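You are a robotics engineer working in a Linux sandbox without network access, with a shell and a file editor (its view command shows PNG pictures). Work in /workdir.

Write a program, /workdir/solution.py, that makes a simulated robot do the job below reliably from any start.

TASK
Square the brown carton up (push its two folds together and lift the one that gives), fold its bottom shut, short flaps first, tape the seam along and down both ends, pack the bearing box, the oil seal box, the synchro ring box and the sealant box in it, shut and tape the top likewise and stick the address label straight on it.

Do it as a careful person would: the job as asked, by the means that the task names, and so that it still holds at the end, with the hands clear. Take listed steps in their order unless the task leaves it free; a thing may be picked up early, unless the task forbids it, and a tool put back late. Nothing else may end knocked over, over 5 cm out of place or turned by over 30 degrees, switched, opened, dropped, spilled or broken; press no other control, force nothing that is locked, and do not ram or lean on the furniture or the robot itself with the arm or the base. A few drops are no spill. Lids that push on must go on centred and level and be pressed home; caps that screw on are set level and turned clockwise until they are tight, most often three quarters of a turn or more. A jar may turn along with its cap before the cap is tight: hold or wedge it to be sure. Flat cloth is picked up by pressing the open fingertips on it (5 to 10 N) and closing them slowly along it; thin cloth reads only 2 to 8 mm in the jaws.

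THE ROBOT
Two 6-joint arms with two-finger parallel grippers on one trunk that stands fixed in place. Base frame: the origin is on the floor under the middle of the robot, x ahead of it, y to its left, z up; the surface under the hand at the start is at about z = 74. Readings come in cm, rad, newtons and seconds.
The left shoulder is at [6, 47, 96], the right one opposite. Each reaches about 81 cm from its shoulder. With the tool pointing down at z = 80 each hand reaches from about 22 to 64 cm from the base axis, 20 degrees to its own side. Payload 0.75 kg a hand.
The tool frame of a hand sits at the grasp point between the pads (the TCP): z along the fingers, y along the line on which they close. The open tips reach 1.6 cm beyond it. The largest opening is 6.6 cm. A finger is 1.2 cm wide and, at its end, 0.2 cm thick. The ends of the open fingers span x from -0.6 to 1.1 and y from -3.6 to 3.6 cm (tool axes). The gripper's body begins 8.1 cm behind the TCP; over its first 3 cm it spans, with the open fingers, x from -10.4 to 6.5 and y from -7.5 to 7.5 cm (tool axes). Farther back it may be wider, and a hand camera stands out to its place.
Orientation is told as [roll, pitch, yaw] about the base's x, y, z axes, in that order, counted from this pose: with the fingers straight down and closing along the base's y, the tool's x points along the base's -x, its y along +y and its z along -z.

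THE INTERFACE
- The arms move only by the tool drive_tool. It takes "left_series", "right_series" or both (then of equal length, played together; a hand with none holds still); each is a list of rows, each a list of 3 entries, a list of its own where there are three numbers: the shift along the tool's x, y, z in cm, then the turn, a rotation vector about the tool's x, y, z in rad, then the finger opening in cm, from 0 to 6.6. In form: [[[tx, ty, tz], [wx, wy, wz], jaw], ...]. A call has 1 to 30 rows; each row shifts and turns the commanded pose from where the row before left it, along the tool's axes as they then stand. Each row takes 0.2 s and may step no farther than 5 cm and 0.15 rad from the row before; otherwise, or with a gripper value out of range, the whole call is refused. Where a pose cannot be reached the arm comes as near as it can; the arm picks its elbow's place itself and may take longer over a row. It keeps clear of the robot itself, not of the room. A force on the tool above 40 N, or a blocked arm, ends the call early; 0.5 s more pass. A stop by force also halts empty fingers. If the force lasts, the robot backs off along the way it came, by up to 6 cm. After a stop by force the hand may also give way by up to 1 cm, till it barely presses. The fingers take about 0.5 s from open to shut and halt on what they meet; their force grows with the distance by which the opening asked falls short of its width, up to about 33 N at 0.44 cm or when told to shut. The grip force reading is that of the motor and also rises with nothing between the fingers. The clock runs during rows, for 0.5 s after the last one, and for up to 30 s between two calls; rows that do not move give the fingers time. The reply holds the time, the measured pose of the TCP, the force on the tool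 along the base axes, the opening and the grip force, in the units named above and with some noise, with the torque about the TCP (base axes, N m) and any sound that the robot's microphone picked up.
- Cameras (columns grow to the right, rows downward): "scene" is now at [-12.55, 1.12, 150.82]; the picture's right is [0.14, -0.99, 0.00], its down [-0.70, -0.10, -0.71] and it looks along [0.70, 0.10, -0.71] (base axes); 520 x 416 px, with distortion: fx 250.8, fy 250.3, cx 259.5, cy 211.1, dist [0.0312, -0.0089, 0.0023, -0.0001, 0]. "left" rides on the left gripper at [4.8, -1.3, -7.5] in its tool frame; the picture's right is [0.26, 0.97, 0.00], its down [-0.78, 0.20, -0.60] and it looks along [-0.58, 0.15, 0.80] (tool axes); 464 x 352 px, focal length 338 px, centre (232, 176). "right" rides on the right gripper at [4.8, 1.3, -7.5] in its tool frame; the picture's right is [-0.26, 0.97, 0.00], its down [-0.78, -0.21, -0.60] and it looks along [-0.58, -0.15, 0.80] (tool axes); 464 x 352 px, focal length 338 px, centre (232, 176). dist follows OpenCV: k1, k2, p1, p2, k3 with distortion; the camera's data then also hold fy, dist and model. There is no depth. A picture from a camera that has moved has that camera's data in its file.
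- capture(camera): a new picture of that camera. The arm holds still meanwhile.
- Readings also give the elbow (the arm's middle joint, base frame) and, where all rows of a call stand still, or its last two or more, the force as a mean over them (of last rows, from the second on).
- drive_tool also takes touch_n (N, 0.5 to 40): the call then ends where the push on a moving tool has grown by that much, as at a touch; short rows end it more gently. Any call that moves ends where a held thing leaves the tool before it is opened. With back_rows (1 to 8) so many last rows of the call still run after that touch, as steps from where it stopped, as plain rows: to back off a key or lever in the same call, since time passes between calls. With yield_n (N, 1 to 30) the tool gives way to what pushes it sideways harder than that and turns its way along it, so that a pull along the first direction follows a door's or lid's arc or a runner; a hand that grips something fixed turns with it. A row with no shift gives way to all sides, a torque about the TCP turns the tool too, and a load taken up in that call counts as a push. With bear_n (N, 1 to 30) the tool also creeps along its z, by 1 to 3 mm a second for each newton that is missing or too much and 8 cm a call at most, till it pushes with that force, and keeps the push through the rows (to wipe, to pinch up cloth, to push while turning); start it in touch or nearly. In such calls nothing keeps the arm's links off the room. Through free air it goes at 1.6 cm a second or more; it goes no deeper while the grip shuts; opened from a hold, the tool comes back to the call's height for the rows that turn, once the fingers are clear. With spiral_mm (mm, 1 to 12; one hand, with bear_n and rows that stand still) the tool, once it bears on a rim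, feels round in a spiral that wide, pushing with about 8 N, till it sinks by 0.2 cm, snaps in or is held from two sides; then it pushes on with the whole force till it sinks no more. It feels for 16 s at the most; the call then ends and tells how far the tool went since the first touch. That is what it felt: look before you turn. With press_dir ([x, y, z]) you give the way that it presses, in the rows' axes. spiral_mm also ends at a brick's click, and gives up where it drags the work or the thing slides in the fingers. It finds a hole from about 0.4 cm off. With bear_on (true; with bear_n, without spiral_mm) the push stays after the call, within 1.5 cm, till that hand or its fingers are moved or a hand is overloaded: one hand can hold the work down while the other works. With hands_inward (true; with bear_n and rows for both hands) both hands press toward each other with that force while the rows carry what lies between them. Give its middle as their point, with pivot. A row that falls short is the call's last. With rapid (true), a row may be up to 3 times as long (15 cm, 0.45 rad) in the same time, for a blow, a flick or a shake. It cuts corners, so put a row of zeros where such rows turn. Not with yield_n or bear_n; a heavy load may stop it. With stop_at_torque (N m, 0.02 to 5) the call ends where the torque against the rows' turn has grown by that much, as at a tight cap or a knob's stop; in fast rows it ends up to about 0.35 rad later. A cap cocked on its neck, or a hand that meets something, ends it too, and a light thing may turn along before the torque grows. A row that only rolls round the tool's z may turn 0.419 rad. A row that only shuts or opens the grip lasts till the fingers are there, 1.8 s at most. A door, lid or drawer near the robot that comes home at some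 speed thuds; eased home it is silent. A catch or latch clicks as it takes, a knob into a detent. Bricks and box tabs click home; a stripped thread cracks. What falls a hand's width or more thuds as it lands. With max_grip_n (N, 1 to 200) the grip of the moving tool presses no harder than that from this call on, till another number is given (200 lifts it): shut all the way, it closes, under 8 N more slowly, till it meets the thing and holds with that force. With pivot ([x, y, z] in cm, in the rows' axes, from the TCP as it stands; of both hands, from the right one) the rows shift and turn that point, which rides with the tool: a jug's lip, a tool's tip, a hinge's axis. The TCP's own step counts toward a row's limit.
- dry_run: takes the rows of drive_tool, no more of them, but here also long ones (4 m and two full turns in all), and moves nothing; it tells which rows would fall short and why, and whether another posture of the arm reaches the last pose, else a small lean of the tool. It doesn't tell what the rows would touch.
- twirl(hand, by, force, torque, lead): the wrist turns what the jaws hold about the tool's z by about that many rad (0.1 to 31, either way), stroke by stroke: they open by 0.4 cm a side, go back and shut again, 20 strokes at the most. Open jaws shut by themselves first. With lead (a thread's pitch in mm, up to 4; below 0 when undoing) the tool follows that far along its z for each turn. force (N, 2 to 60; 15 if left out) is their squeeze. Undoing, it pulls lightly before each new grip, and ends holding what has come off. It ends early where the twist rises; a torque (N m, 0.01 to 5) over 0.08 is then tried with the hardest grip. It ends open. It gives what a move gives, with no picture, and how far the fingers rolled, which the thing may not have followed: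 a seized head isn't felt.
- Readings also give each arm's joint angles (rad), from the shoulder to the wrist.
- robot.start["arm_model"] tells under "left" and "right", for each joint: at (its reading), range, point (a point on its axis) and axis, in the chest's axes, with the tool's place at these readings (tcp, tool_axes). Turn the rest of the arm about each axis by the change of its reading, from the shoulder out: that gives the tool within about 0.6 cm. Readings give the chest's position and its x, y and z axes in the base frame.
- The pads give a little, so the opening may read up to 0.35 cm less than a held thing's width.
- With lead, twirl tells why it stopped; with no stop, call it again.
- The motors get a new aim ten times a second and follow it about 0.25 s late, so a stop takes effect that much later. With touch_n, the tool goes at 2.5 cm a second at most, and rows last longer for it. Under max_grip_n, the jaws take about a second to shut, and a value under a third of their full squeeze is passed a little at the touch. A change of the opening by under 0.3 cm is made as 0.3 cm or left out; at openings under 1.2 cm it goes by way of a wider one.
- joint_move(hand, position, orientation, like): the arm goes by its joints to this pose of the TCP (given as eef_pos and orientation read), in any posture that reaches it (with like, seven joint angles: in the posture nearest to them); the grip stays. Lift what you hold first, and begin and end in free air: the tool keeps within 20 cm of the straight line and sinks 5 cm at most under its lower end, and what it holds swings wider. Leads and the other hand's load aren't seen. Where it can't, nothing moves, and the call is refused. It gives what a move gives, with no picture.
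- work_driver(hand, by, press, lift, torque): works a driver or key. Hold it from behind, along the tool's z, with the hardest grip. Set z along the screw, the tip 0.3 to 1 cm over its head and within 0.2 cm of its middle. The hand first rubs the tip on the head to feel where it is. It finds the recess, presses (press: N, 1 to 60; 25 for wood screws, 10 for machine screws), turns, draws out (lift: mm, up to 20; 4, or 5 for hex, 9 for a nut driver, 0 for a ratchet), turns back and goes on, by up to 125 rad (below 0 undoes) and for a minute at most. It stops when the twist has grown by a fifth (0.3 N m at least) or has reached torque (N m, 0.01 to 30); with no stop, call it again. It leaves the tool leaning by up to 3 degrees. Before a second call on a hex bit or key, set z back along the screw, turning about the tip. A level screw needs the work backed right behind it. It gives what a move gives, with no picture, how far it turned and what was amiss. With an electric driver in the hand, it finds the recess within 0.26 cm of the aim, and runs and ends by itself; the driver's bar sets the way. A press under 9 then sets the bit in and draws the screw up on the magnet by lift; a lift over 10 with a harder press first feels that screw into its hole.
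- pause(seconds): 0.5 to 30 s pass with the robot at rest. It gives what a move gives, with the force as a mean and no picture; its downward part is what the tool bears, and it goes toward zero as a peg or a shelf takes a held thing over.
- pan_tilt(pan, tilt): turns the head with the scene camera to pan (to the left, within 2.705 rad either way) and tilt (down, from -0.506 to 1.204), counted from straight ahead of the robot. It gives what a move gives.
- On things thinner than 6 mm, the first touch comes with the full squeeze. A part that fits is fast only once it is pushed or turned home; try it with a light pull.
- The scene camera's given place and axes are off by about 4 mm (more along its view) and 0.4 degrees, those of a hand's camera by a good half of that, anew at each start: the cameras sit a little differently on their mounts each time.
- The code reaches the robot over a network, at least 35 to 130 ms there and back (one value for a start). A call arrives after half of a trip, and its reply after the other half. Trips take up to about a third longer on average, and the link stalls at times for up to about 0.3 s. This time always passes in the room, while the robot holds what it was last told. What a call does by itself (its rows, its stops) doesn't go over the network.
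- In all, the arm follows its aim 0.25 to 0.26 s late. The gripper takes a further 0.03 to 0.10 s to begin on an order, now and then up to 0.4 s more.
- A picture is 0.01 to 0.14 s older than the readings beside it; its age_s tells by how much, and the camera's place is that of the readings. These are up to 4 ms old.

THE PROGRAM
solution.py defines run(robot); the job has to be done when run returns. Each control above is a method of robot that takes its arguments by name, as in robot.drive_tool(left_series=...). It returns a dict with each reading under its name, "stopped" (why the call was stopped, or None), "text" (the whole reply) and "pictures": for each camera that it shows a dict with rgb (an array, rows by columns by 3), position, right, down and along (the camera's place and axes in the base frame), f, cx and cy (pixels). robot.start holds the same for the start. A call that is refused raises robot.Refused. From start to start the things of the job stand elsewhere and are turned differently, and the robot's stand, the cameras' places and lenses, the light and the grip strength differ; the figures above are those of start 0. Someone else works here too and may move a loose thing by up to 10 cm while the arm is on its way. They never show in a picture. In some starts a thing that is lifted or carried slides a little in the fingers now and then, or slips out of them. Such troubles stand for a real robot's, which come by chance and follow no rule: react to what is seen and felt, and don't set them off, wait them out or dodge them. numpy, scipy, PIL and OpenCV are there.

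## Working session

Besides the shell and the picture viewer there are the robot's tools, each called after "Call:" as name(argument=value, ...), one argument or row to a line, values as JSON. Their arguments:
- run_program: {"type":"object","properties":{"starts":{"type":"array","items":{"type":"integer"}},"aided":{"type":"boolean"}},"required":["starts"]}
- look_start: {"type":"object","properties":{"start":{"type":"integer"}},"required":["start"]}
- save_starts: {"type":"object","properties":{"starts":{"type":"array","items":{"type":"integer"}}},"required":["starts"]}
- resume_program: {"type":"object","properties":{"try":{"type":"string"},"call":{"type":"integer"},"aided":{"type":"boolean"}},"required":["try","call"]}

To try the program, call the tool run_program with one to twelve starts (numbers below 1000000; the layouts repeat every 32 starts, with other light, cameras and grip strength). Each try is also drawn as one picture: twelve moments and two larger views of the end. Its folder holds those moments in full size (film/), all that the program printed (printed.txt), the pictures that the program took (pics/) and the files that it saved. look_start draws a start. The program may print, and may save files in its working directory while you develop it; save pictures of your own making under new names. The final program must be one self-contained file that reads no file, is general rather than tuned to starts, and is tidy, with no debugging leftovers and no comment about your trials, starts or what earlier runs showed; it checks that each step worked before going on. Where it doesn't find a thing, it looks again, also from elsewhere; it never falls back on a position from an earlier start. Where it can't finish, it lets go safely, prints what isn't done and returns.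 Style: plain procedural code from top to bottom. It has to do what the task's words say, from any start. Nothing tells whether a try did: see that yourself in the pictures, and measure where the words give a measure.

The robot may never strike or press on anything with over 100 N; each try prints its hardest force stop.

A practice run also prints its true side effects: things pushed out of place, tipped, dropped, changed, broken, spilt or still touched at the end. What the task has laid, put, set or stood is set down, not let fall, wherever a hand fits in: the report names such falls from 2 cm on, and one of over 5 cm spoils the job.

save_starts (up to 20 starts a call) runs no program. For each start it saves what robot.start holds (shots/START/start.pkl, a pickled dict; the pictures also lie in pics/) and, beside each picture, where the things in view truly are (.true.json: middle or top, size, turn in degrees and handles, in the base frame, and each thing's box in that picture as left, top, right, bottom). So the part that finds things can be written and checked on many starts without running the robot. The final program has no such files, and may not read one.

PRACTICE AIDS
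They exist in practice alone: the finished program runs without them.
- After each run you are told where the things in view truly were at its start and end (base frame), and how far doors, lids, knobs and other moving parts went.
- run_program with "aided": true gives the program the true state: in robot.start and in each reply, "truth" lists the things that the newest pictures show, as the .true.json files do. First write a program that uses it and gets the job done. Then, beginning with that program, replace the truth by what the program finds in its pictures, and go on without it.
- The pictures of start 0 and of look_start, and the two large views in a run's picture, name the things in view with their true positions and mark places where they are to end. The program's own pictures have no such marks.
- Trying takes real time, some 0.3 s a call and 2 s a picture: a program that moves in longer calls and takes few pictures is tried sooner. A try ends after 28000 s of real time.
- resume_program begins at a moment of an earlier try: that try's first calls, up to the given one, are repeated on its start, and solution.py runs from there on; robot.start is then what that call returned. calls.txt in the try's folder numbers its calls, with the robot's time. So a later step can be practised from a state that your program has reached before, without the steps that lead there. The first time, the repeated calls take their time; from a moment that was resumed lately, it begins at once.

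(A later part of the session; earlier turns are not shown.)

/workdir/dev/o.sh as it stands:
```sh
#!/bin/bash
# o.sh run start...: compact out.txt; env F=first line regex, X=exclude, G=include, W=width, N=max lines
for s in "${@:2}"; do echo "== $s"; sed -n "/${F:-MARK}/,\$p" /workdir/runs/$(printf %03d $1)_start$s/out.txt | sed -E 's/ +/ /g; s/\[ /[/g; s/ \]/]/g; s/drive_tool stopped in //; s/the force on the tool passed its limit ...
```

```bash
cd /workdir; G="tape seam|far tail|IGNORED|Once more|Stopped|CRASH|Error|REFUSED|stuck|^label \[|^board" W=170 dev/o.sh 95 67 68 70 71 72 74 75 77 78 79 88 90 | sed -E 's/nom \[[^]]*\] //; s/ tz .*yaw -?[0-9]+//; s/\(\[.*c \[/c [/; s/ bB.*//'
```

```text
== 67
board [42.49 22.15 74] 66.0 0.59 None
board [42.46 22.13 74] 66.0 0.59 None
#242 stuck 0.3 true [-12.7 0.2 -2.6] -15,-2 -14,-2 -14,-2 -13,-2 -13,-2 -12,-2+
tape seam 0.67 near 0.71
Once more, as the tape does not cover the seam
#361 not stuck 0.3 true [-3.7 -3.2 0.4] -15,-2 -14,-2 -14,-2 -13,-2 -13,-2 -12,-2 -11,-2 -11,-2 -10,-2 -10,-2 -
#382 not stuck 1.8 true [-5.8 -1 -1.6] -12,-2 -12,-2 -11,-2 -11,-2 -10,-2 -10,-2 -9,-2 -8,-2 -8,-2 -7,-2 -7,-2
#403 not stuck -1.1 true [-5.8 -3.8 -1.4] -12,-2 -12,-2 -11,-2 -11,-2 -10,-2 -10,-2 -9,-2 -8,-2 -8,-2 -7,-2 -7
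#425 not stuck 0.3 true [-5.7 -2.2 -1.7] -12,-2 -12,-2 -11,-2 -11,-2 -10,-2 -10,-2 -9,-2 -8,-2 -8,-2 -7,-2 -7,-2
#445 not stuck 3.0 true [-5.6 0.6 -1.7] -12,-2 -12,-2 -11,-2 -11,-2 -10,-2 -10,-2 -9,-2 -8,-2 -8,-2 -7,-2 -7,-2
#466 not stuck -2.3 true [-5.9 -5.1 -1.5] -12,-2 -12,-2 -11,-2 -11,-2 -10,-2 -10,-2 -9,-2 -8,-2 -8,-2 -7,-2 -7,-
tape seam 1.00 near 0.57
Once more, as the tape does not reach down the near end
#587 stuck 0.3 true [-12.3 0.6 -2.2] -15,-2 -14,-2 -14,-2+
tape seam 1.00 near 1.00
far tail 1.00
Once more, as the short flaps do not stay under the long one
#1129 stuck 0.3 true [-12.2 0.3 -2.3] -15,-2 -14,-2 -14,-2 -13,-2 -13,-2+
tape seam 1.00 near 1.00
far tail 1.00
label [-1.22 0.61 0] -0.9 c [40 -10.7 79.2] yaw -0 th 90 bT90
board [42.46 22.13 74] 66.0 0.68 None
== 68
board [44.78 24.69 74] 20.0 0.57 ([44.4, 24.7, 74.4], 21.0, 0)
board [44.76 24.73 74] 21.0 0.58 ([44.4, 24.7, 74.4], 21.0, 0)
Once more, as the long flaps do not stay shut
#311 not stuck 0.3 true [-6.1 -2.4 0.4] -15,-2 -14,-2 -14,-2 -13,-2 -13,-2 -12,-2 -11,-2 -11,-2 -10,-2 -10,-2 -9,
#335 not stuck 1.8 true [-6.1 -1.3 0.6] -12,-2 -12,-2 -11,-2 -11,-2 -10,-2 -10,-2 -9,-2 -8,-2 -8,-2 -7,-2 -7,-2
#359 not stuck -1.1 true [-6.1 -2.3 0.2] -12,-2 -12,-2 -11,-2 -11,-2 -10,-2 -10,-2 -9,-2 -8,-2 -8,-2 -7,-2 -7,-2
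#383 not stuck 0.3 true [-6 -2 0.3] -12,-2 -12,-2 -11,-2 -11,-2 -10,-2 -10,-2 -9,-2 -8,-2 -8,-2 -7,-2 -7,-2
#407 not stuck 3.0 true [-6.4 0.4 0.4] -12,-2 -12,-2 -11,-2 -11,-2 -10,-2 -10,-2 -9,-2 -8,-2 -8,-2 -7,-2 -7,-2
#431 not stuck -2.3 true [-6.6 -3.8 -2.4] -12,-2 -12,-2 -11,-2 -11,-2 -10,-2 -10,-2 -9,-2 -8,-2 -8,-2 -7,-2 -7,-
tape seam 1.00 near 0.00
Once more, as the tape does not reach down the near end
#542 stuck 0.3 true [-12.4 -0.1 -2.6] -15,-2 -14,-2 -14,-2 -13,-2 -13,-2 -12,-2 -11,-2 -11,-2+
tape seam 1.00 near 1.00
far tail 1.00
Once more, as the bearing box has been moved
REFUSED joint_move it found no way there; nothing moved
#1075 not stuck 0.3 true [-12.4 0.5 -3.6] -15,-2 -14,-2 -14,-2 -13,-2 -13,-2 -12,-2 -11,-2 -11,-2 -10,-2
#1089 not stuck 1.8 true [-12.3 1.9 -4.4] -14,-2 -14,-2 -13,-2 -13,-2 -12,-2 -11,-2 -11,-2 -10,-2 -10,-2 -9,-2
#1099 stuck -1.1 true [-12.2 -0.6 -5.1] -13,-2 -13,-2 -12,-2 -11,-2 -11,-2 -10,-2 -10,-2 -9,-2 -8,-2+
tape seam 1.00 near 1.00
far tail 1.00
label [-0.55 0.12 0] -2.6 c [39.7 -10 79.2] yaw 5 th 90 bT90
board [44.76 24.73 74] 21.0 0.71 ([44.4, 24.7, 74.4], 21.0, 0)
== 70
board [42.33 2.88 74] 71.0 0.59 None
board [42.41 4.75 74] 71.0 0.59 None
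board [42.35 5.78 74] 71.0 0.58 None
board [42.36 5.78 74] 71.0 0.59 None
#295 stuck 0.3 true [-12.3 -0.8 -3.3] -15,-2 -14,-2 -14,-2 -13,-2 -13,-2 -12,-2 -11,-2+
tape seam 1.00 near 1.00
far tail 1.00
Once more, as the bearing box has been moved
Once more, as the short flaps do not stay under the long one
#818 stuck 0.3 true [-12.2 -0.3 -3.3] -15,-2 -14,-2 -14,-2 -13,-2 -13,-2 -12,-2 -11,-2+
tape seam 1.00 near 1.00
far tail 1.00
label [-1.38 -0.2 0] 3.1 c [34 -17 79.2] yaw -2 th 90 bT90 fT90 lT90 rT90
board [42.36 5.78 74] 71.0 0.68 None
== 71
board [40.02 23.27 74] -6.0 0.51 ([39.9, 23.2, 74.4], 175.0, 0)
board [39.95 23.47 74] -5.0 0.53 ([39.9, 23.4, 74.4], 175.0, 0)
#267 not stuck 0.3 true [-12 1.6 -5] -15,-2 -14,-2 -14,-2 -13,-2 -13,-2 -12,-2 -11,-2 -11,-2 -10,-2 -10,-2 -9,-2
#279 not stuck 1.8 true [-12 3.4 -5.3] -12,-2 -12,-2 -11,-2 -11,-2 -10,-2 -10,-2 -9,-2 -8,-2 -8,-2 -7,-2 -7,-2
#291 not stuck -1.1 true [-12 0.3 -5.4] -12,-2 -12,-2 -11,-2 -11,-2 -10,-2 -10,-2 -9,-2 -8,-2 -8,-2 -7,-2 -7,-2
#303 not stuck 0.3 true [-12.2 1.9 -5.5] -12,-2 -12,-2 -11,-2 -11,-2 -10,-2 -10,-2 -9,-2 -8,-2 -8,-2 -7,-2 -7,-2
#315 not stuck 3.0 true [-12.1 4.5 -5.2] -12,-2 -12,-2SNAP -11,-2 -11,-2 -10,-2 -10,-2 -9,-2 -8,-2 -8,-2 -7,-2 -7,
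#327 not stuck -2.3 true [-12.1 -0.8 -5.4] -12,-2 -12,-2 -11,-2 -11,-2 -10,-2 -10,-2 -9,-2 -8,-2 -8,-2 -7,-2 -7,-
tape seam 1.00 near 0.00
Once more, as the tape does not reach down the near end
#433 not stuck 0.3 true [-11.9 0.8 -4.1] -15,-2 -14,-2 -14,-2 -13,-2 -13,-2 -12,-2 -11,-2 -11,-2 -10,-2 -10,-2 -
#445 not stuck 1.8 true [-12 2.8 -4.5] -12,-2 -12,-2 -11,-2 -11,-2 -10,-2 -10,-2 -9,-2 -8,-2 -8,-2 -7,-2 -7,-2
#457 not stuck -1.1 true [-12 0.1 -4.7] -12,-2 -12,-2 -11,-2 -11,-2 -10,-2 -10,-2 -9,-2 -8,-2 -8,-2 -7,-2 -7,-2
#469 not stuck 0.3 true [-12 1.6 -4.7] -12,-2 -12,-2 -11,-2 -11,-2 -10,-2 -10,-2 -9,-2 -8,-2 -8,-2 -7,-2 -7,-2
#481 not stuck 3.0 true [-11.9 4.1 -4.8] -12,-2 -12,-2 -11,-2 -11,-2 -10,-2 -10,-2 -9,-2 -8,-2 -8,-2 -7,-2 -7,-2
#493 not stuck -2.3 true [-12 -1.2 -4.8] -12,-2 -12,-2 -11,-2 -11,-2 -10,-2 -10,-2 -9,-2 -8,-2 -8,-2 -7,-2 -7,-2
tape seam 1.00 near 0.00
Once more, as the tape does not reach down the near end
#594 not stuck 0.3 true [-12 0.7 -4.1] -15,-2 -14,-2 -14,-2 -13,-2 -13,-2 -12,-2 -11,-2 -11,-2 -10,-2 -10,-2 -9,-2
#606 not stuck 1.8 true [-11.9 2.4 -4.1] -12,-2 -12,-2 -11,-2 -11,-2 -10,-2 -10,-2 -9,-2 -8,-2 -8,-2 -7,-2 -7,-2
#618 not stuck -1.1 true [-12 -0.4 -4.3] -12,-2 -12,-2 -11,-2 -11,-2 -10,-2 -10,-2 -9,-2 -8,-2 -8,-2 -7,-2 -7,-
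#630 not stuck 0.3 true [-12.1 0.8 -4.4] -12,-2 -12,-2 -11,-2 -11,-2 -10,-2 -10,-2 -9,-2 -8,-2 -8,-2 -7,-2 -7,-2
#642 not stuck 3.0 true [-12 3.6 -4.2] -12,-2 -12,-2 -11,-2 -11,-2 -10,-2 -10,-2 -9,-2 -8,-2 -8,-2 -7,-2 -7,-2
#654 not stuck -2.3 true [-12 -1.6 -4.4] -12,-2 -12,-2 -11,-2 -11,-2 -10,-2 -10,-2 -9,-2 -8,-2 -8,-2 -7,-2 -7,-
tape seam 1.00 near 0.00
Once more, as the tape does not reach down the near end
#759 not stuck 0.3 true [-12 0.6 -4.9] -15,-2 -14,-2 -14,-2 -13,-2 -13,-2 -12,-2 -11,-2 -11,-2 -10,-2 -10,-2 -9,-2
#771 not stuck 1.8 true [-12 2.3 -5] -12,-2 -12,-2 -11,-2 -11,-2 -10,-2 -10,-2 -9,-2 -8,-2 -8,-2 -7,-2 -7,-2
#783 not stuck -1.1 true [-11.9 -0.4 -4.8] -12,-2 -12,-2 -11,-2 -11,-2 -10,-2 -10,-2 -9,-2 -8,-2 -8,-2 -7,-2 -7,-
#795 not stuck 0.3 true [-12.1 0.8 -4.9] -12,-2 -12,-2 -11,-2 -11,-2 -10,-2 -10,-2 -9,-2 -8,-2 -8,-2 -7,-2 -7,-2
#807 not stuck 3.0 true [-12 3.5 -4.9] -12,-2 -12,-2 -11,-2 -11,-2 -10,-2 -10,-2 -9,-2 -8,-2 -8,-2 -7,-2 -7,-2
#819 not stuck -2.3 true [-12.1 -1.6 -5.1] -12,-2 -12,-2 -11,-2 -11,-2 -10,-2 -10,-2 -9,-2 -8,-2 -8,-2 -7,-2 -7
tape seam 1.00 near 0.00
Stopped, as the tape does not reach down the near end 
== 72
board [51.46 22.08 74] -88.0 0.62 None
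board [51.47 22.06 74] -88.0 0.62 None
#291 stuck 0.3 true [-12 -0.5 -2.4] -15,-2 -14,-2 -14,-2 -13,-2 -13,-2 -12,-2 -11,-2 -11,-2+
tape seam 1.00 near 1.00
far tail 1.00
Once more, as the synchro ring box is not well in the hand
Once more, as the synchro ring box has been moved
Once more, as the synchro ring box has been moved
Stopped, as the synchro ring box has been moved 
== 74
board [41.94 22.28 74] -45.0 0.62 None
board [41.94 22.28 74] -45.0 0.62 None
#254 stuck 0.3 true [-12.6 1.2 -2.2] -15,-2 -14,-2 -14,-2 -13,-2 -13,-2 -12,-2 -11,-2 -11,-2 -10,-2+
tape seam 1.00 near 1.00
far tail 1.00
Once more, as the synchro ring box is not well in the hand
#775 stuck 0.3 true [-12.6 1.4 -2.1] -15,-2 -14,-2 -14,-2 -13,-2 -13,-2 -12,-2 -11,-2 -11,-2 -10,-2+
tape seam 1.00 near 1.00
far tail 1.00
label [-0.86 -0.31 0] 0.0 c [40.6 -10.2 79.2] yaw 3 th 90 bT90
board [41.94 22.28 74] -45.0 0.71 None
== 75
board [39.88 25.42 74] 87.0 0.60 ([39.8, 25.3, 74.4], 87.0, 0)
board [39.9 25.42 74] 87.0 0.60 ([39.8, 25.3, 74.4], 87.0, 0)
#250 stuck 0.3 true [-12.3 0.1 -2.3] -15,-2 -14,-2 -14,-2 -13,-2 -13,-2 -12,-2 -11,-2+
tape seam 1.00 near 1.00
far tail 1.00
Once more, as the synchro ring box is not well in the hand
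Once more, as the synchro ring box is not well in the hand
#789 stuck 0.3 true [-12.3 0.5 -2.3] -15,-2 -14,-2 -14,-2 -13,-2 -13,-2 -12,-2 -11,-2+
tape seam 1.00 near 1.00
far tail 1.00
label [-1.13 -0.28 0] 1.9 c [41 -10.5 79.2] yaw -0 th 90 bT90
board [39.9 25.42 74] 87.0 0.66 ([39.8, 25.3, 74.4], 87.0, 0)
== 77
board [39.3 22.78 74] 11.0 0.63 ([39.1, 22.8, 74.4], 12.0, 0)
board [39.3 22.87 74] 11.0 0.64 ([39.1, 22.8, 74.4], 12.0, 0)
Stopped, as the right arm does not reach [55 -6 103] 
== 78
board [41.08 19.72 74] -87.0 0.65 None
board [41.07 19.73 74] 93.0 0.65 None
#304 stuck 0.3 true [-12.1 -0.5 -2.7] -15,-2 -14,-2 -14,-2 -13,-2 -13,-2 -12,-2 -11,-2+
tape seam 1.00 near 1.00
far tail 1.00
#807 stuck 0.3 true [-12.3 0.2 -2.4] -15,-2 -14,-2 -14,-2 -13,-2 -13,-2 -12,-2+
tape seam 1.00 near 1.00
far tail 1.00
label [-1.13 0.49 0] -2.4 c [40.6 -10.2 79.2] yaw -1 th 90 bT90
board [41.07 19.73 74] -87.0 0.74 None
== 79
board [42.1 22.46 74] 90.0 0.62 ([42.0, 22.5, 74.4], -90.0, 0)
board [42.11 22.45 74] 90.0 0.61 ([42.0, 22.5, 74.4], -90.0, 0)
#243 stuck 0.3 true [-12.3 -0.6 -2.4] -15,-2 -14,-2 -14,-2 -13,-2 -13,-2 -12,-2 -11,-2+
tape seam 1.00 near 1.00
far tail 1.00
Once more, as the synchro ring box has been moved
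#757 not stuck 0.3 true [-12.4 -0.2 -2.8] -15,-2 -14,-2 -14,-2 -13,-2 -13,-2 -12,-2 -11,-2
#767 not stuck 1.8 true [-12.4 1.5 -3] -15,-2 -15,-2 -14,-2 -14,-2 -13,-2 -13,-2 -12,-2 -11,-2 -11,-2
#777 stuck -1.1 true [-12.3 -1.3 -3.7] -14,-2 -14,-2 -14,-2 -13,-2 -13,-2 -12,-2 -11,-2 -11,-2 -10,-2+
tape seam 1.00 near 1.00
far tail 1.00
label [-0.64 -0.51 0] 0.2 c [41.3 -11.2 79.2] yaw 2 th 89 bT90
board [42.11 22.45 74] 90.0 0.72 ([42.0, 22.5, 74.4], -90.0, 0)
== 88
board [37.95 23.4 74] -17.0 0.53 ([37.8, 23.2, 74.4], -17.0, 0)
board [37.96 23.4 74] -17.0 0.53 ([37.8, 23.2, 74.4], -17.0, 0)
Once more, as the short flaps do not stay under the long one
Once more, as the short flaps do not stay under the long one
Once more, as the short flaps do not stay under the long one
#372 stuck 0.3 true [-12.4 0.3 -2.5] -15,-2 -14,-2 -14,-2 -13,-2 -13,-2 -12,-2 -11,-2 -11,-2+
tape seam 1.00 near 1.00
far tail 1.00
Once more, as the bearing box has been moved
REFUSED joint_move it found no way there; nothing moved
Once more, as the short flaps do not stay under the long one
#937 stuck 0.3 true [-12.1 0.2 -2.2] -15,-2 -14,-2 -14,-2 -13,-2 -13,-2 -12,-2 -11,-2+
tape seam 1.00 near 1.00
far tail 1.00
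label [-1.72 0.25 0] 0.2 c [42 -11.3 79.2] yaw -2 th 90 bT90
board [37.96 23.3 74] -17.0 0.66 ([37.8, 23.2, 74.4], -17.0, 0)
== 90
board [39.01 8.12 74] -90.0 0.51 None
board [39.02 8.12 74] 91.0 0.53 None
#267 stuck 0.3 true [-12.4 -0.4 -2.5] -15,-2 -14,-2 -14,-2 -13,-2 -13,-2 -12,-2 -11,-2 -11,-2+
tape seam 1.00 near 1.00
far tail 1.00
Once more, as the oil seal box has been moved
Stopped, as the carton is nowhere to be seen 
```

```bash
cd /workdir; F="MARK 5" N=34 X="^ +(handle|errors)" W=200 dev/o.sh 95 71 | tail -n +16;  F="MARK 5" N=75 G="top|hold \[|hover|beside|wall|on nom|over|lean|errors|roller|SAW" W=170 dev/o.sh 95 67 | sed -n 8,48p
```

```text
#158 SAW [37.9 -10.8] yaw 3 0.54 walls 88 right -3 far 90 left 45 near 81 | c [38 -10.9 86.6] yaw -178 th 88 rB83
#160 SAW [37.9 -10.7] yaw 2 0.54 | c [38 -10.9 86.6] yaw -178 th 88 fB40 lB88 rB83
#163 pinch r tip [38.2 -18.6 94.4] miss [-0 0 -0.2] [-0 0 0] trim [-0.1 0.1 0.2] F [1 -0 4] gap 0.27 q [0.7 0.3 1.6 0 1.3 0.6]
#169 SAW [41.1 -10.9] yaw 3 0.54 walls 88 right 0 far 90 left 44 near 80 | c [41.4 -10.9 86.6] yaw -177 th 88 rB83
#173 SAW [41.1 -10.8] yaw 3 0.52 | c [41.4 -10.9 86.6] yaw -177 th 88 fB40 lB88 rB83
#178 steady c [41.4 -10.8 86.6] yaw -177 th 88 bB5 fB44 fT2 lB88 rB84 l [37 -10.1 97.9] r [45.5 -15.6 100.7]
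#181 right c [40.7 -11.2 86.6] yaw 179 th 89 bB90 fB48 fT3 lB91 rB90 l [36.3 -10.5 97.5] r [44.6 -8.9 92.4]
#183 SAW [41 -10.9] yaw -2 0.52 | c [41.1 -11 86.7] yaw 178 th 90 bB46 fB49 fT2 lB87 rB87
#184 face c [41.2 -10.9 86.6] yaw 178 th 90 bB90 fB50 lB90 rB90 l [36.6 -10.3 97.4] r [44.8 -12.7 93.4]
#187 SAW [40.8 -10.9] yaw -2 0.46 | c [41.2 -11 86.6] yaw 178 th 90 bB90 fB42 lB90 rB90
#191 both c [41.1 -11.1 86.6] yaw 178 th 90 bB90 fB88 lB90 rB90 l [36.8 -12.6 92.7] r [44.9 -12.7 93.3]
#193 held c [41.1 -11.6 86.6] yaw 178 th 90 bB90 bT5 fB88 lB90 rB90 l [36.8 -13.1 92.7]
#194 SAW [40.7 -11.6] yaw -1 0.41 right 90 | c [41.1 -11.6 86.6] yaw 178 th 90 bB90 bT5 fB88 fT-3 rB90
hold [19.64 -0.03 -0.35] 0.34 bias [-1.86 -0.35 -0.51]
#214 hover nom [14.5 -13.5 -3.6] true [13.2 -13 -3.2] tz 1.5 2.18 [41.1 -11.8 86.6] yaw 178 
#218 beside nom [13.7 -0.5 -6] true [12.9 0.2 -5.6] tz 2.9 2.23 [41.1 -11.8 86.6] yaw 178 13,-5
#222 wall nom [11 -0 -4.5] true [12.8 0.8 -4.1] tz 3.1 2.44 [41.1 -11.8 86.6] yaw 178 12,-5 12,-5 11,-5 10,-5+
#225 on nom [10.5 0.1 -0.8] true [12.6 0.7 -0.4] tz 3.2 2.45 [41.1 -11.8 86.6] yaw 178 10,-3 10,-2+ 10,-1
roller error -0.9
#229 over nom [10.4 0.1 2.4] true [8.8 1 2.4] tz 3.0 2.18 [41.1 -11.8 86.6] yaw 178 11,0 12,1 10,2
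#150 SAW [40.1 -9.1] yaw -4 0.51 walls 87 right -2 far 90 left 39 near 80 | c [40.2 -9.2 86.6] yaw 176 th 88 rB83
#154 SAW [40.2 -9] yaw -5 0.50 | c [40.2 -9.2 86.6] yaw 175 th 88 fB42 fT2 lB88 rB83
#164 SAW [39.8 -9.2] yaw -10 0.39 | c [40 -9.3 86.6] yaw 169 th 90 bB46 fB56 fT2 lB88 rB87
#168 SAW [39.8 -8.8] yaw -8 0.40 | c [40 -9.2 86.6] yaw 169 th 90 bB90 fB43 fT3 lB90 rB90
#175 SAW [39.6 -10.1] yaw -10 0.39 right 90 | c [39.8 -10.3 86.6] yaw 169 th 90 bB90 bT8 fB88 fT-5 lB90 rB90
hold [18.16 -0.6 -0.01] 0.42 bias [0.43 0.77 -1.29]
#195 hover nom [13.9 -14.4 -1.6] true [14.6 -14.6 -1.7] tz 1.5 2.18 [39.8 -10.4 86.6] yaw 169 
#199 beside nom [13 0 -5.3] true [13.7 0.4 -5.7] tz 2.4 2.18 [39.8 -10.5 86.6] yaw 169 13,-5
#204 wall nom [11.8 -0.3 -4.5] true [12.8 -0.1 -4.9] tz 2.9 2.18 [39.8 -10.5 86.6] yaw 169 12,-5 12,-5 11,-5 10,-5 10,-5+
#207 on nom [10.7 -0.1 -1] true [12.7 0.6 -1.5] tz 3.5 2.24 [39.8 -10.5 86.6] yaw 169 9,-3 9,-2 9,-1+
roller error 0.5
#211 over nom [9.2 0.1 2.2] true [10.1 0.5 1.7] tz 2.8 2.18 [39.8 -10.5 86.6] yaw 169 10,0 12,1 10,2
#216 top nom [0.5 -0.2 1.5] true [1.4 -0.3 0.9] tz 0.0 2.18 [39.8 -10.5 86.6] yaw 169 9,1+ 8,1+ 6,1+ 3,1+ 1,1+
 errors [-0.5 -0.5 -0.5 -0.5 -0.5]
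#217 SAW [39.6 -10.5] yaw -11 0.31 | c [39.8 -10.5 86.6] yaw 169 th 90 bB90 fB90 lB90 rB90
#230 top nom [-13.7 -0.1 0.3] true [-10 -0.5 0.9] tz -1.6 2.38 [40 -9.6 86.6] yaw 169 -1,1+ -4,1+ -6,1 -8,1 -10,1 -11,1 -12,1 -13,1
 errors [-0.5 -0.5 -0.5 -0.5 -0.3 -0.1 0 0.1]
#232 SAW [40.2 -8] yaw -5 0.31 | c [40 -9.6 86.6] yaw 169 th 90 bB90 fB90 lB90 rB90
#235 lean 56 nom [-14.8 0.1 0.6] true [-13.8 -0.2 -0.3] tz 0.8 2.18 [40 -9.5 86.6] yaw 169 -11,2 -15,0SNAP
#264 SAW [39.8 -9.4] yaw -10 0.41 | c [40 -9.6 86.6] yaw 169 th 90 bB90 rB90
Once more, as the tape does not cover the seam
#269 SAW [39.8 -9.3] yaw -9 0.39 | c [40 -9.5 86.6] yaw 169 th 90 bB90 bT2 fB90 rB90
hold [18.07 -0.73 0.39] 0.40 bias [0.52 0.81 -0.23]
#290 hover nom [13.9 -13.7 -1.6] true [14.5 -14.1 -1.7] tz 1.5 2.18 [40 -9.7 86.6] yaw 169 
#294 beside nom [12.8 -0 -5.6] true [13.5 -0.3 -5.7] tz 2.6 2.18 [40 -9.7 86.6] yaw 169 13,-5
#299 wall nom [11.8 -0.4 -4.6] true [12.7 -0.6 -4.7] tz 2.9 2.18 [40 -9.7 86.6] yaw 169 12,-5 12,-5 11,-5 10,-5 10,-5+
#302 on nom [10.5 0 -1] true [12.7 0.2 -1.2] tz 3.5 2.24 [40 -9.7 86.6] yaw 169 9,-3 9,-2 9,-1+
roller error 0.6
#306 over nom [8.9 0 2.4] true [9.5 0.3 2.1] tz 2.8 2.18 [40 -9.7 86.6] yaw 169 9,0+ 12,1 10,2
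#311 top nom [0.6 0.1 1.3] true [1.5 -0.6 1] tz -0.4 2.18 [40 -9.7 86.6] yaw 169 9,1 8,1+ 6,1+ 3,1+ 1,1+
 errors [-0.3 -0.3 -0.3 -0.3 -0.3]
#312 SAW [39.8 -9.7] yaw -11 0.33 | c [40 -9.7 86.6] yaw 169 th 90 bB90 fB90 lB90 rB90
#323 top nom [-11.7 0.2 1.3] true [-10.5 -0.5 1] tz -0.8 2.18 [40 -9.6 86.6] yaw 169 -1,1+ -4,1+ -6,1+ -8,1+ -10,1+ -11,1
 errors [-0.3 -0.3 -0.3 -0.3 -0.3 -0.3]
#325 SAW [39.9 -9.4] yaw -11 0.23 | c [40 -9.6 86.6] yaw 169 th 90 bB90 fB90 lB90 rB90
#330 lean 68 nom [-13.6 0.4 2.2] true [-12.6 0.1 1.6] tz 0.0 2.18 [40 -9.6 86.6] yaw 169 -11,2 -15,0
#496 SAW [47.6 -10.4] yaw 0 0.43 | c [47.7 -10.5 86.6] yaw -180 th 90 bB89 rB90
#501 SAW [47.6 -10.5] yaw 0 0.38 | c [47.7 -10.5 86.6] yaw -180 th 90 bB89 fB90 rB90
hold [18 -0.6 1.6] 0.33 bias [0.68 0.67 -1.11]
#522 hover nom [14.4 -12.6 -0.6] true [15 -12.8 -0.7] tz 2.2 2.18 [47.7 -10.6 86.6] yaw 180 
#532 beside nom [12.2 -1.2 -11.3] true [12.6 -1.3 -11.5] tz 0.0 2.18 [47.7 -10.7 86.6] yaw 180 13,-5
```

```bash
cd /workdir; ls; wc -l src/*.py; cat src/a_core.py
```

```text
dev
old
pics
runs
shots
solution.py
src
start0
   424 src/a_core.py
   368 src/b_see.py
   207 src/b_things.py
   246 src/c_open.py
   322 src/d_flaps.py
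   279 src/e_tape.py
   164 src/f_pack.py
   154 src/g_label.py
    67 src/h_job.py
   119 src/z_dbg.py
  2350 total
"""Erect, tape, pack, close and label a carton with a two-armed robot. Lengths in cm, angles in rad."""
import cv2
import numpy as np
from scipy import optimize
from scipy.spatial.transform import Rotation

TABLE = 74.0
UP = np.array([0.0, 0.0, 1.0])
HANDS = ('left', 'right')
SIDE = {'left': 1, 'right': -1}

# The arms
SHOULDER = {'left': np.array([6.0, 47.0, 96.0]), 'right': np.array([6.0, -47.0, 96.0])}
UPPER_ARM, FOREARM, WRIST_TO_TCP, ELBOW_KINK = 30.59, 30.0, 20.0, 0.196
TCP_TO_TIP = 1.6
OPEN = 6.6
POINTING_DOWN = np.diag([-1.0, 1.0, -1.0])
# Balls that cover a hand, in tool axes: x, y, z, radius
HAND_BALLS = np.array([[0, s * y, z, r] for s in (-1, 1) for y, z, r in
                       ((0.3, 0.6, 1.0), (3.3, 0.6, 1.0), (1.5, -2, 1.6), (4.0, -2, 1.6), (2, -5.5, 2.3),
                        (4.8, -5.5, 2.3), (2, -10.3, 3.0), (5.4, -10.3, 3.0))]
                      + [[-8, 0, -11, 3.0], [-4.5, 0, -13.5, 3.0], [4.8, 0, -9, 2.2], [0, 0, -15, 3.8], [0, 0, -20, 3.8]])
# Edges of the left arm's foot on the robot's base, as x, y of both ends
BASE_TOP, BASE_COLOUR = 83.3, np.array([1.0, 1.0, 1.04])
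ARM_FOOT = np.array([[2.5, 37.25, 9.5, 37.25], [10.75, 37.55, 15.35, 42.15], [1.5, 37.8, -2.1, 41.4],
                     [3.7, 41.25, 8.3, 41.25], [9.2, 41.5, 12.2, 44.5], [3.1, 41.8, 0.9, 44.0]])

# The carton, measured between its creases
LENGTH, WIDTH, HEIGHT, FLAP, CARD = 22.0, 15.0, 10.1, 7.5, 0.35

state = {}


class Failed(Exception):
    """A step can't be done; the message says which."""


class Again(Failed):
    """A step has not worked, but may when it is begun anew."""


def need(condition, trouble):
    if not condition:
        raise Again(trouble)


# ---------------------------------------------------------------- geometry

def vec(*values):
    return np.array(values, float)


def unit(v):
    return np.asarray(v, float) / np.linalg.norm(v)


def level(v):
    return np.asarray(v, float) * (1, 1, 0)


def heading(angle):
    return vec(np.cos(angle), np.sin(angle), 0)


def bearing(v):
    return np.arctan2(v[1], v[0])


def wrap(angle, period=2 * np.pi):
    return (angle + period / 2) % period - period / 2


def turn(axis, angle):
    return Rotation.from_rotvec(unit(axis) * angle).as_matrix()


def rotvec(R):
    return Rotation.from_matrix(R).as_rotvec()


def frame(z, y):
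    z = unit(z)
    y = unit(y - z * (y @ z))
    return np.stack([np.cross(y, z), y, z], 1)


def tilted(toward, tilt, roll=0.0):
    """Tool axes with the fingers tilted from straight down toward a level direction, closing level at roll 0."""
    return frame(-UP * np.cos(tilt) + toward * np.sin(tilt), np.cross(UP, toward)) @ turn(UP, roll)


def tip_at(point, R, *jaw):
    """The pose that has the middle of the fingertips at a point."""
    return (np.asarray(point, float) - TCP_TO_TIP * R[:, 2], R) + jaw


# ---------------------------------------------------------------- kinematics

def joints_for(hand, p, R, flip=False):
    """Waist, shoulder, elbow and three wrist angles for a pose."""
    wrist = p - WRIST_TO_TCP * R[:, 2] - SHOULDER[hand]
    bend = np.arccos(np.clip((wrist @ wrist - UPPER_ARM ** 2 - FOREARM ** 2) / (2 * UPPER_ARM * FOREARM), -1, 1))
    lean = (np.arctan2(np.hypot(*wrist[:2]), wrist[2])
            - np.arctan2(FOREARM * np.sin(bend), UPPER_ARM + FOREARM * np.cos(bend)))
    M = (turn(UP, bearing(wrist)) @ turn((0, 1, 0), lean + bend)).T @ R
    twist, pitch, roll = np.arctan2(M[1, 2], M[0, 2]), np.arccos(np.clip(M[2, 2], -1, 1)), np.arctan2(M[2, 1], -M[2, 0])
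    if flip:
        twist, pitch, roll = wrap(twist + np.pi), -pitch, wrap(roll + np.pi)
    return vec(bearing(wrist), lean - ELBOW_KINK, bend + ELBOW_KINK, twist, pitch, roll)


def slack(hand, p, R, flip=False):
    """How far a pose is inside the joint ranges; below 0 it is out of reach."""
    q = joints_for(hand, p, R, flip)
    return min(1.2 - q[1], q[2] - 0.55, 3.05 - q[2], 3.05 - abs(q[3]), 2.15 - q[4], q[4] + 1.8, 3.05 - abs(q[5]))


def comfort(hand, poses, flip=False):
    """How far a series of poses keeps from the joints' limits, and from making a joint jump."""
    q = np.array([joints_for(hand, *pose[:2], flip) for pose in poses])
    return min(min(slack(hand, *pose[:2], flip) for pose in poses), 0.3 * (1.3 - np.abs(np.diff(q, axis=0)).max()))


def arm_at(hand, q):
    """TCP, tool axes and the forearm's direction for rows of joint angles."""
    q = np.atleast_2d(q)
    upper = Rotation.from_euler('ZY', np.stack([q[:, 0], q[:, 1] + ELBOW_KINK], 1)).as_matrix()
    fore = Rotation.from_euler('ZY', np.stack([q[:, 0], q[:, 1] + q[:, 2]], 1)).as_matrix()
    R = fore @ Rotation.from_euler('ZYZ', q[:, 3:]).as_matrix()
    p = SHOULDER[hand] + UPPER_ARM * upper[:, :, 2] + FOREARM * fore[:, :, 2] + WRIST_TO_TCP * R[:, :, 2]
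    return p, R, fore[:, :, 2]


def arm_balls(hand, q):
    """Centres (rows by balls by 3) and radii of balls that cover the hand and forearm."""
    p, R, fore = arm_at(hand, q)
    centres = p[:, None] + np.einsum('nij,kj->nki', R, HAND_BALLS[:, :3])
    forearm = centres[:, -1:] - fore[:, None] * vec(6, 12, 18, 24, 30)[:, None]
    return np.concatenate([centres, forearm], 1), np.r_[HAND_BALLS[:, 3], [3.6] * 5]


def plan_distance(points, *names):
    """How far points are from the nearest of some obstacles, seen from above."""
    return np.min([np.linalg.norm(np.maximum(np.abs(level(points - middle) @ axes) - np.asarray(size) / 2, 0), axis=-1)
                   for middle, axes, size in map(state['obstacles'].get, names)], 0)


def clearance(hand, q, names=None):
    """For rows of joint angles, the least distance to the other arm, and to all obstacles or the named ones."""
    centres, radii = arm_balls(hand, q)
    nearest = np.full(len(centres), 99.0)
    for middle, axes, size in map(state['obstacles'].get, names or state['obstacles']):
        outside = np.abs((centres - middle) @ axes) - np.asarray(size) / 2
        distance = np.linalg.norm(np.maximum(outside, 0), axis=2) + np.minimum(outside.max(2), 0)
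        nearest = np.minimum(nearest, (distance - radii).min(1))
    others, other_radii = arm_balls(other(hand), joints(other(hand)))
    between = np.linalg.norm(centres[:, :, None] - others[0], axis=3) - radii[:, None] - other_radii
    return np.minimum(nearest, between.min((1, 2)))


# ---------------------------------------------------------------- readings

def other(hand):
    return 'left' if hand == 'right' else 'right'


def measured(hand):
    reply = state['reply']
    return (np.array(reply[hand + '_eef_pos'], float),
            Rotation.from_euler('xyz', reply[hand + '_orientation']).as_matrix() @ POINTING_DOWN)


def tip(hand):
    p, R = measured(hand)
    return p + TCP_TO_TIP * R[:, 2]


def gap(hand):
    return state['reply'][hand + '_finger_gap']


def joints(hand):
    q = state['reply'][hand + '_joint angles']
    sign = -SIDE[hand]
    return vec(sign * q[0], q[1], q[3], sign * q[4], q[5], sign * q[6])


# ---------------------------------------------------------------- motion
# For each hand, 'goal' is the pose wanted, 'trim' the shift and turn added to it against sag and
# friction, 'sag' the part of that which it needs in free air, and 'aim' the pose that the robot was last told.

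def begin(robot):
    state.update(robot=robot, reply=robot.start, goal={}, aim={}, trim={}, sag={}, heard='', jaw={h: OPEN for h in HANDS})
    state.update({'camera error': np.zeros(6), 'white balance': 1.0, 'fallen': set(), 'packed': {}})
    state['obstacles'] = {'table': (vec(60, 0, TABLE - 10), np.eye(3), (200, 300, 20)),
                          'robot base': (vec(-2.2, 0, 73.3), np.eye(3), (40, 120, 20)),
                          'leaflet and wall': (vec(92, 0, 90), np.eye(3), (40, 300, 32))}
    for hand in HANDS:
        restart(hand, measured(hand))


def restart(hand, pose):
    state['goal'][hand] = state['aim'][hand] = pose
    state['trim'][hand] = np.zeros(6)
    state['sag'][hand] = 0.0


def drive(paths, **options):
    """Play rows of (position, axes, opening) for one hand or both; returns why the robot stopped, if it did."""
    for first in range(0, max(map(len, paths.values())), 30):
        series = {}
        for hand, path in paths.items():
            rows = []
            for p1, R1, jaw in path[first:first + 30]:
                p, R = state['aim'][hand]
                rows.append([(R.T @ (p1 - p)).tolist(), rotvec(R.T @ R1).tolist(), float(jaw)])
                state['aim'][hand] = (p1, R1)
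            series[hand + '_series'] = rows
        reply = state['reply'] = state['robot'].drive_tool(**series, **options)
        state['heard'] += ''.join(line for line in reply['text'].splitlines() if line.startswith('heard'))
        if reply['stopped'] or 'out of reach' in reply['text']:
            for hand in paths:
                restart(hand, measured(hand))
            if reply['stopped']:
                keep_pressing([hand for hand in HANDS if hand not in paths])
            return reply['stopped'] or 'out of reach'
    return None


def keep_pressing(hands):
    """A stop lets both arms go slack; give a hand that had no part in it its push back."""
    for hand in hands:
        (p, R), (p_now, R_now) = state['aim'][hand], measured(hand)
        step = [(R_now.T @ (p - state['sag'][hand] * UP - p_now) / 4).tolist(), [0.0] * 3, float(state['jaw'][hand])]
        state['aim'][hand] = (p, R_now)
        state['reply'] = state['robot'].drive_tool(**{hand + '_series': [step] * 4})
        if state['reply']['stopped']:
            for either in HANDS:
                restart(either, measured(either))


def move(speed=12.0, spin=0.6, **arguments):
    """Straight moves: left= and right= take a pose (position, axes[, opening]) or a list of them."""
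    routes = {h: arguments.pop(h) for h in HANDS if h in arguments}
    routes = {h: [route] if isinstance(route, tuple) else route for h, route in routes.items()}
    last = {h: state['aim'][h] for h in routes}
    paths = {h: [] for h in routes}
    for i in range(max(map(len, routes.values()))):
        steps = {}
        for hand, route in routes.items():
            p, R, *jaw = route[min(i, len(route) - 1)]
            state['goal'][hand], trim = (p, R), state['trim'][hand]
            state['jaw'][hand] = jaw[0] if jaw else state['jaw'][hand]
            R = Rotation.from_rotvec(trim[3:]).as_matrix() @ R
            steps[hand] = (p + trim[:3] - last[hand][0], rotvec(last[hand][1].T @ R))
        seconds = max(max(np.linalg.norm(d) / speed, np.linalg.norm(w) / spin) for d, w in steps.values())
        count = max(1, int(np.ceil(seconds / 0.2)))
        for hand, (d, w) in steps.items():
            p, R = last[hand][:2]
            paths[hand] += [(p + d * k / count, R @ Rotation.from_rotvec(w * k / count).as_matrix(), state['jaw'][hand])
                            for k in range(1, count + 1)]
            last[hand] = paths[hand][-1]
    return drive(paths, **arguments)


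def correct(hand, pressing=(), gain=0.8):
    """Add what the hand misses its goal by to its trim, except along the directions in which it presses."""
    (p, R), (p_now, R_now) = state['goal'][hand], measured(hand)
    miss = p - p_now
    for direction in pressing:
        miss = miss - direction * (miss @ direction)
    limit = np.repeat([6.5, 0.15], 3)
    state['trim'][hand] = np.clip(state['trim'][hand] + gain * np.r_[miss, rotvec(R @ R_now.T)], -limit, limit)
    if not pressing:
        state['sag'][hand] = np.clip(state['trim'][hand][2], 0, 1.3)


def steer(hand, poses, speed=8.0, pressing=()):
    """Go through the poses one call at a time, correcting after each. Joint friction alone can stop a call, so
    a stopped one is tried once more."""
    for pose in poses:
        trim = state['trim'][hand]
        if move(speed, **{hand: pose}):
            state['trim'][hand] = trim
            if move(speed / 2, **{hand: pose}):
                return
        correct(hand, pressing)


def stand_firm(hand):
    """Let a hand that presses on something push back against what moves it aside."""
    if np.linalg.norm(level(measured(hand)[0] - state['goal'][hand][0])) > 0.25:
        correct(hand, [UP], 1.0)
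        move(5, **{hand: state['goal'][hand]})


def press_down(hand, depth=4.2):
    """Aim a hand that rests on something so far below where it is, or less far where that is too much.
    Where it then stands becomes its goal."""
    goal, trim = state['goal'][hand], state['trim'][hand].copy()
    for _ in range(5):
        trim[2] = measured(hand)[0][2] - depth - goal[0][2]
        state['trim'][hand] = trim.copy()
        if move(4, **{hand: goal}):
            depth *= 0.85
        elif measured(hand)[0][2] - state['aim'][hand][0][2] > depth - 0.4:
            break
    aside = level(measured(hand)[0] - state['goal'][hand][0])
    state['goal'][hand] = shifted(hand, aside)
    state['trim'][hand][:3] -= aside


def bear_down(hand, pose):
    """Keep the push that the hand exerts, and add to it till the hand is down at the pose."""
    state['trim'][hand][:3] = state['aim'][hand][0] - pose[0]
    for _ in range(4):
        move(5, **{hand: pose})
        if measured(hand)[0][2] < pose[0][2] + 0.15:
            break
        correct(hand, gain=1.0)


def shifted(hand, by, *jaw):
    p, R = state['goal'][hand]
    return (p + by, R) + jaw


def withdraw(hand, *shifts):
    """Take a hand away through shifts from where it is; where the arm can't go straight, by its joints."""
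    p, R = state['goal'][hand]
    if move(8, **{hand: [(p + shift, R) for shift in shifts]}):
        for shift in shifts:
            if (p + shift)[2] > measured(hand)[0][2] + 1:
                joint_move(hand, raised(hand, joints_for(hand, p + shift, R, joints(hand)[4] < 0), 0))


def set_jaw(hand, opening, **options):
    state['jaw'][hand] = opening
    return drive({hand: [state['aim'][hand] + (opening,)] * 4}, **options)


def joint_move(hand, q):
    """Go to joint angles along a straight line in joint space, in halves where the robot refuses the whole."""
    p, R, _ = arm_at(hand, q)
    sign = -SIDE[hand]
    like = [float(a) for a in (sign * q[0], q[1], 0.0, q[2], sign * q[3], q[4], sign * q[5])]
    try:
        state['reply'] = state['robot'].joint_move(
            hand=hand, position=p[0].tolist(), like=like,
            orientation=Rotation.from_matrix(R[0] @ POINTING_DOWN).as_euler('xyz').tolist())
    except state['robot'].Refused as refusal:
        if np.abs(q - joints(hand)).max() < 0.4:
            raise Again('the %s arm has no way on: %s' % (hand, refusal))
        joint_move(hand, (q + joints(hand)) / 2)
        joint_move(hand, q)
        return
    restart(hand, measured(hand) if state['reply']['stopped'] else (p[0], R[0]))
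    if state['reply']['stopped']:
        keep_pressing([other(hand)])


def raised(hand, q, lift):
    """Joint angles with the tool higher up, and drawn toward the shoulder as far as that takes."""
    p, R, _ = arm_at(hand, q)
    wrist = p[0] - WRIST_TO_TCP * R[0][:, 2] + lift * UP - SHOULDER[hand]
    wrist[:2] *= min(1.0, np.sqrt(max(57.0 ** 2 - wrist[2] ** 2, 400)) / np.hypot(*wrist[:2]))
    lifted = joints_for(hand, SHOULDER[hand] + wrist + WRIST_TO_TCP * R[0][:, 2], R[0], q[4] < 0)
    if np.abs(lifted[3:] - q[3:]).max() > 1.2 or lifted[4] > 2.1 or np.abs(lifted[3:]).max() > 3.05:
        lifted[3:] = q[3:]
    return lifted


def travel(hand, pose, flip=False):
    """Go from free air to a pose in free air, lifting the way as far as it takes to pass clear of everything."""
    if slack(hand, *pose[:2], flip) < -0.1:
        raise Failed('the %s arm does not reach %s' % (hand, np.round(pose[0])))
    start, end = joints(hand), joints_for(hand, *pose[:2], flip)
    along = np.linspace(0, 1, 24)[:, None]
    at_start, at_end = clearance(hand, start)[0], clearance(hand, end)[0]
    best = None
    for first, second in sorted(((a, b) for a in range(0, 36, 7) for b in range(0, 36, 7)), key=sum):
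        stops = [start] + [raised(hand, q, lift) for q, lift in ((start, first), (end, second)) if lift] + [end]
        q = np.concatenate([a + (b - a) * along for a, b in zip(stops, stops[1:])])
        wanted = np.minimum(4.0, np.minimum(at_start - 0.5 + 6 * np.abs(q - start).max(1),
                                            at_end - 0.5 + 6 * np.abs(q - end).max(1)))
        spare = (clearance(hand, q) - wanted).min()
        if best is None or spare > best[0]:
            best = (spare, stops)
        if spare >= 0:
            break
    for q in best[1][1:]:
        joint_move(hand, q)
    if len(pose) > 2 and pose[2] != state['jaw'][hand]:
        set_jaw(hand, pose[2])


def park(hand):
    """Put a hand up at its own side, out of the way and out of the scene camera's view of the work."""
    place = vec(30, 50 * SIDE[hand], 108)
    if np.linalg.norm(measured(hand)[0] - place) > 5:
        travel(hand, (place, tilted(heading(0), 0.5)))


def viewing(hand, eye, target):
    """The most comfortable pose that has a hand's camera at one point, looking at another."""
    place, along = vec(4.8, -1.3 * SIDE[hand], -7.5), vec(-0.58, 0.15 * SIDE[hand], 0.8)
    mount = frame(along, vec(0, 1, 0))
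    axes = [frame(target - eye, vec(0.6, 0.8, 0)) @ turn(UP, spin) @ mount.T for spin in np.arange(0, 6.2, 0.3)]
    return max(((eye - R @ place, R) for R in axes),
               key=lambda pose: min(slack(hand, *pose), 0.05 * clearance(hand, joints_for(hand, *pose))[0]))


def feel_table(hand, pose, heights=(3.0, 1.5)):
    """Lower a hand to a pose that rests on the table; returns how much higher it reads there than expected."""
    p, R = pose[:2]
    steer(hand, [(p + z * UP, R) for z in heights])
    sunk = []
    for z in np.arange(heights[-1] - 0.7, -3.0, -0.5):
        height = measured(hand)[0][2]
        stopped = move(5, **{hand: (p + z * UP, R)})
        sunk.append(height - measured(hand)[0][2])
        if stopped or sunk[-1] < 0.1 and (max(sunk) > 0.25 or len(sunk) > 2):
            break
    return measured(hand)[0][2] - p[2]
```

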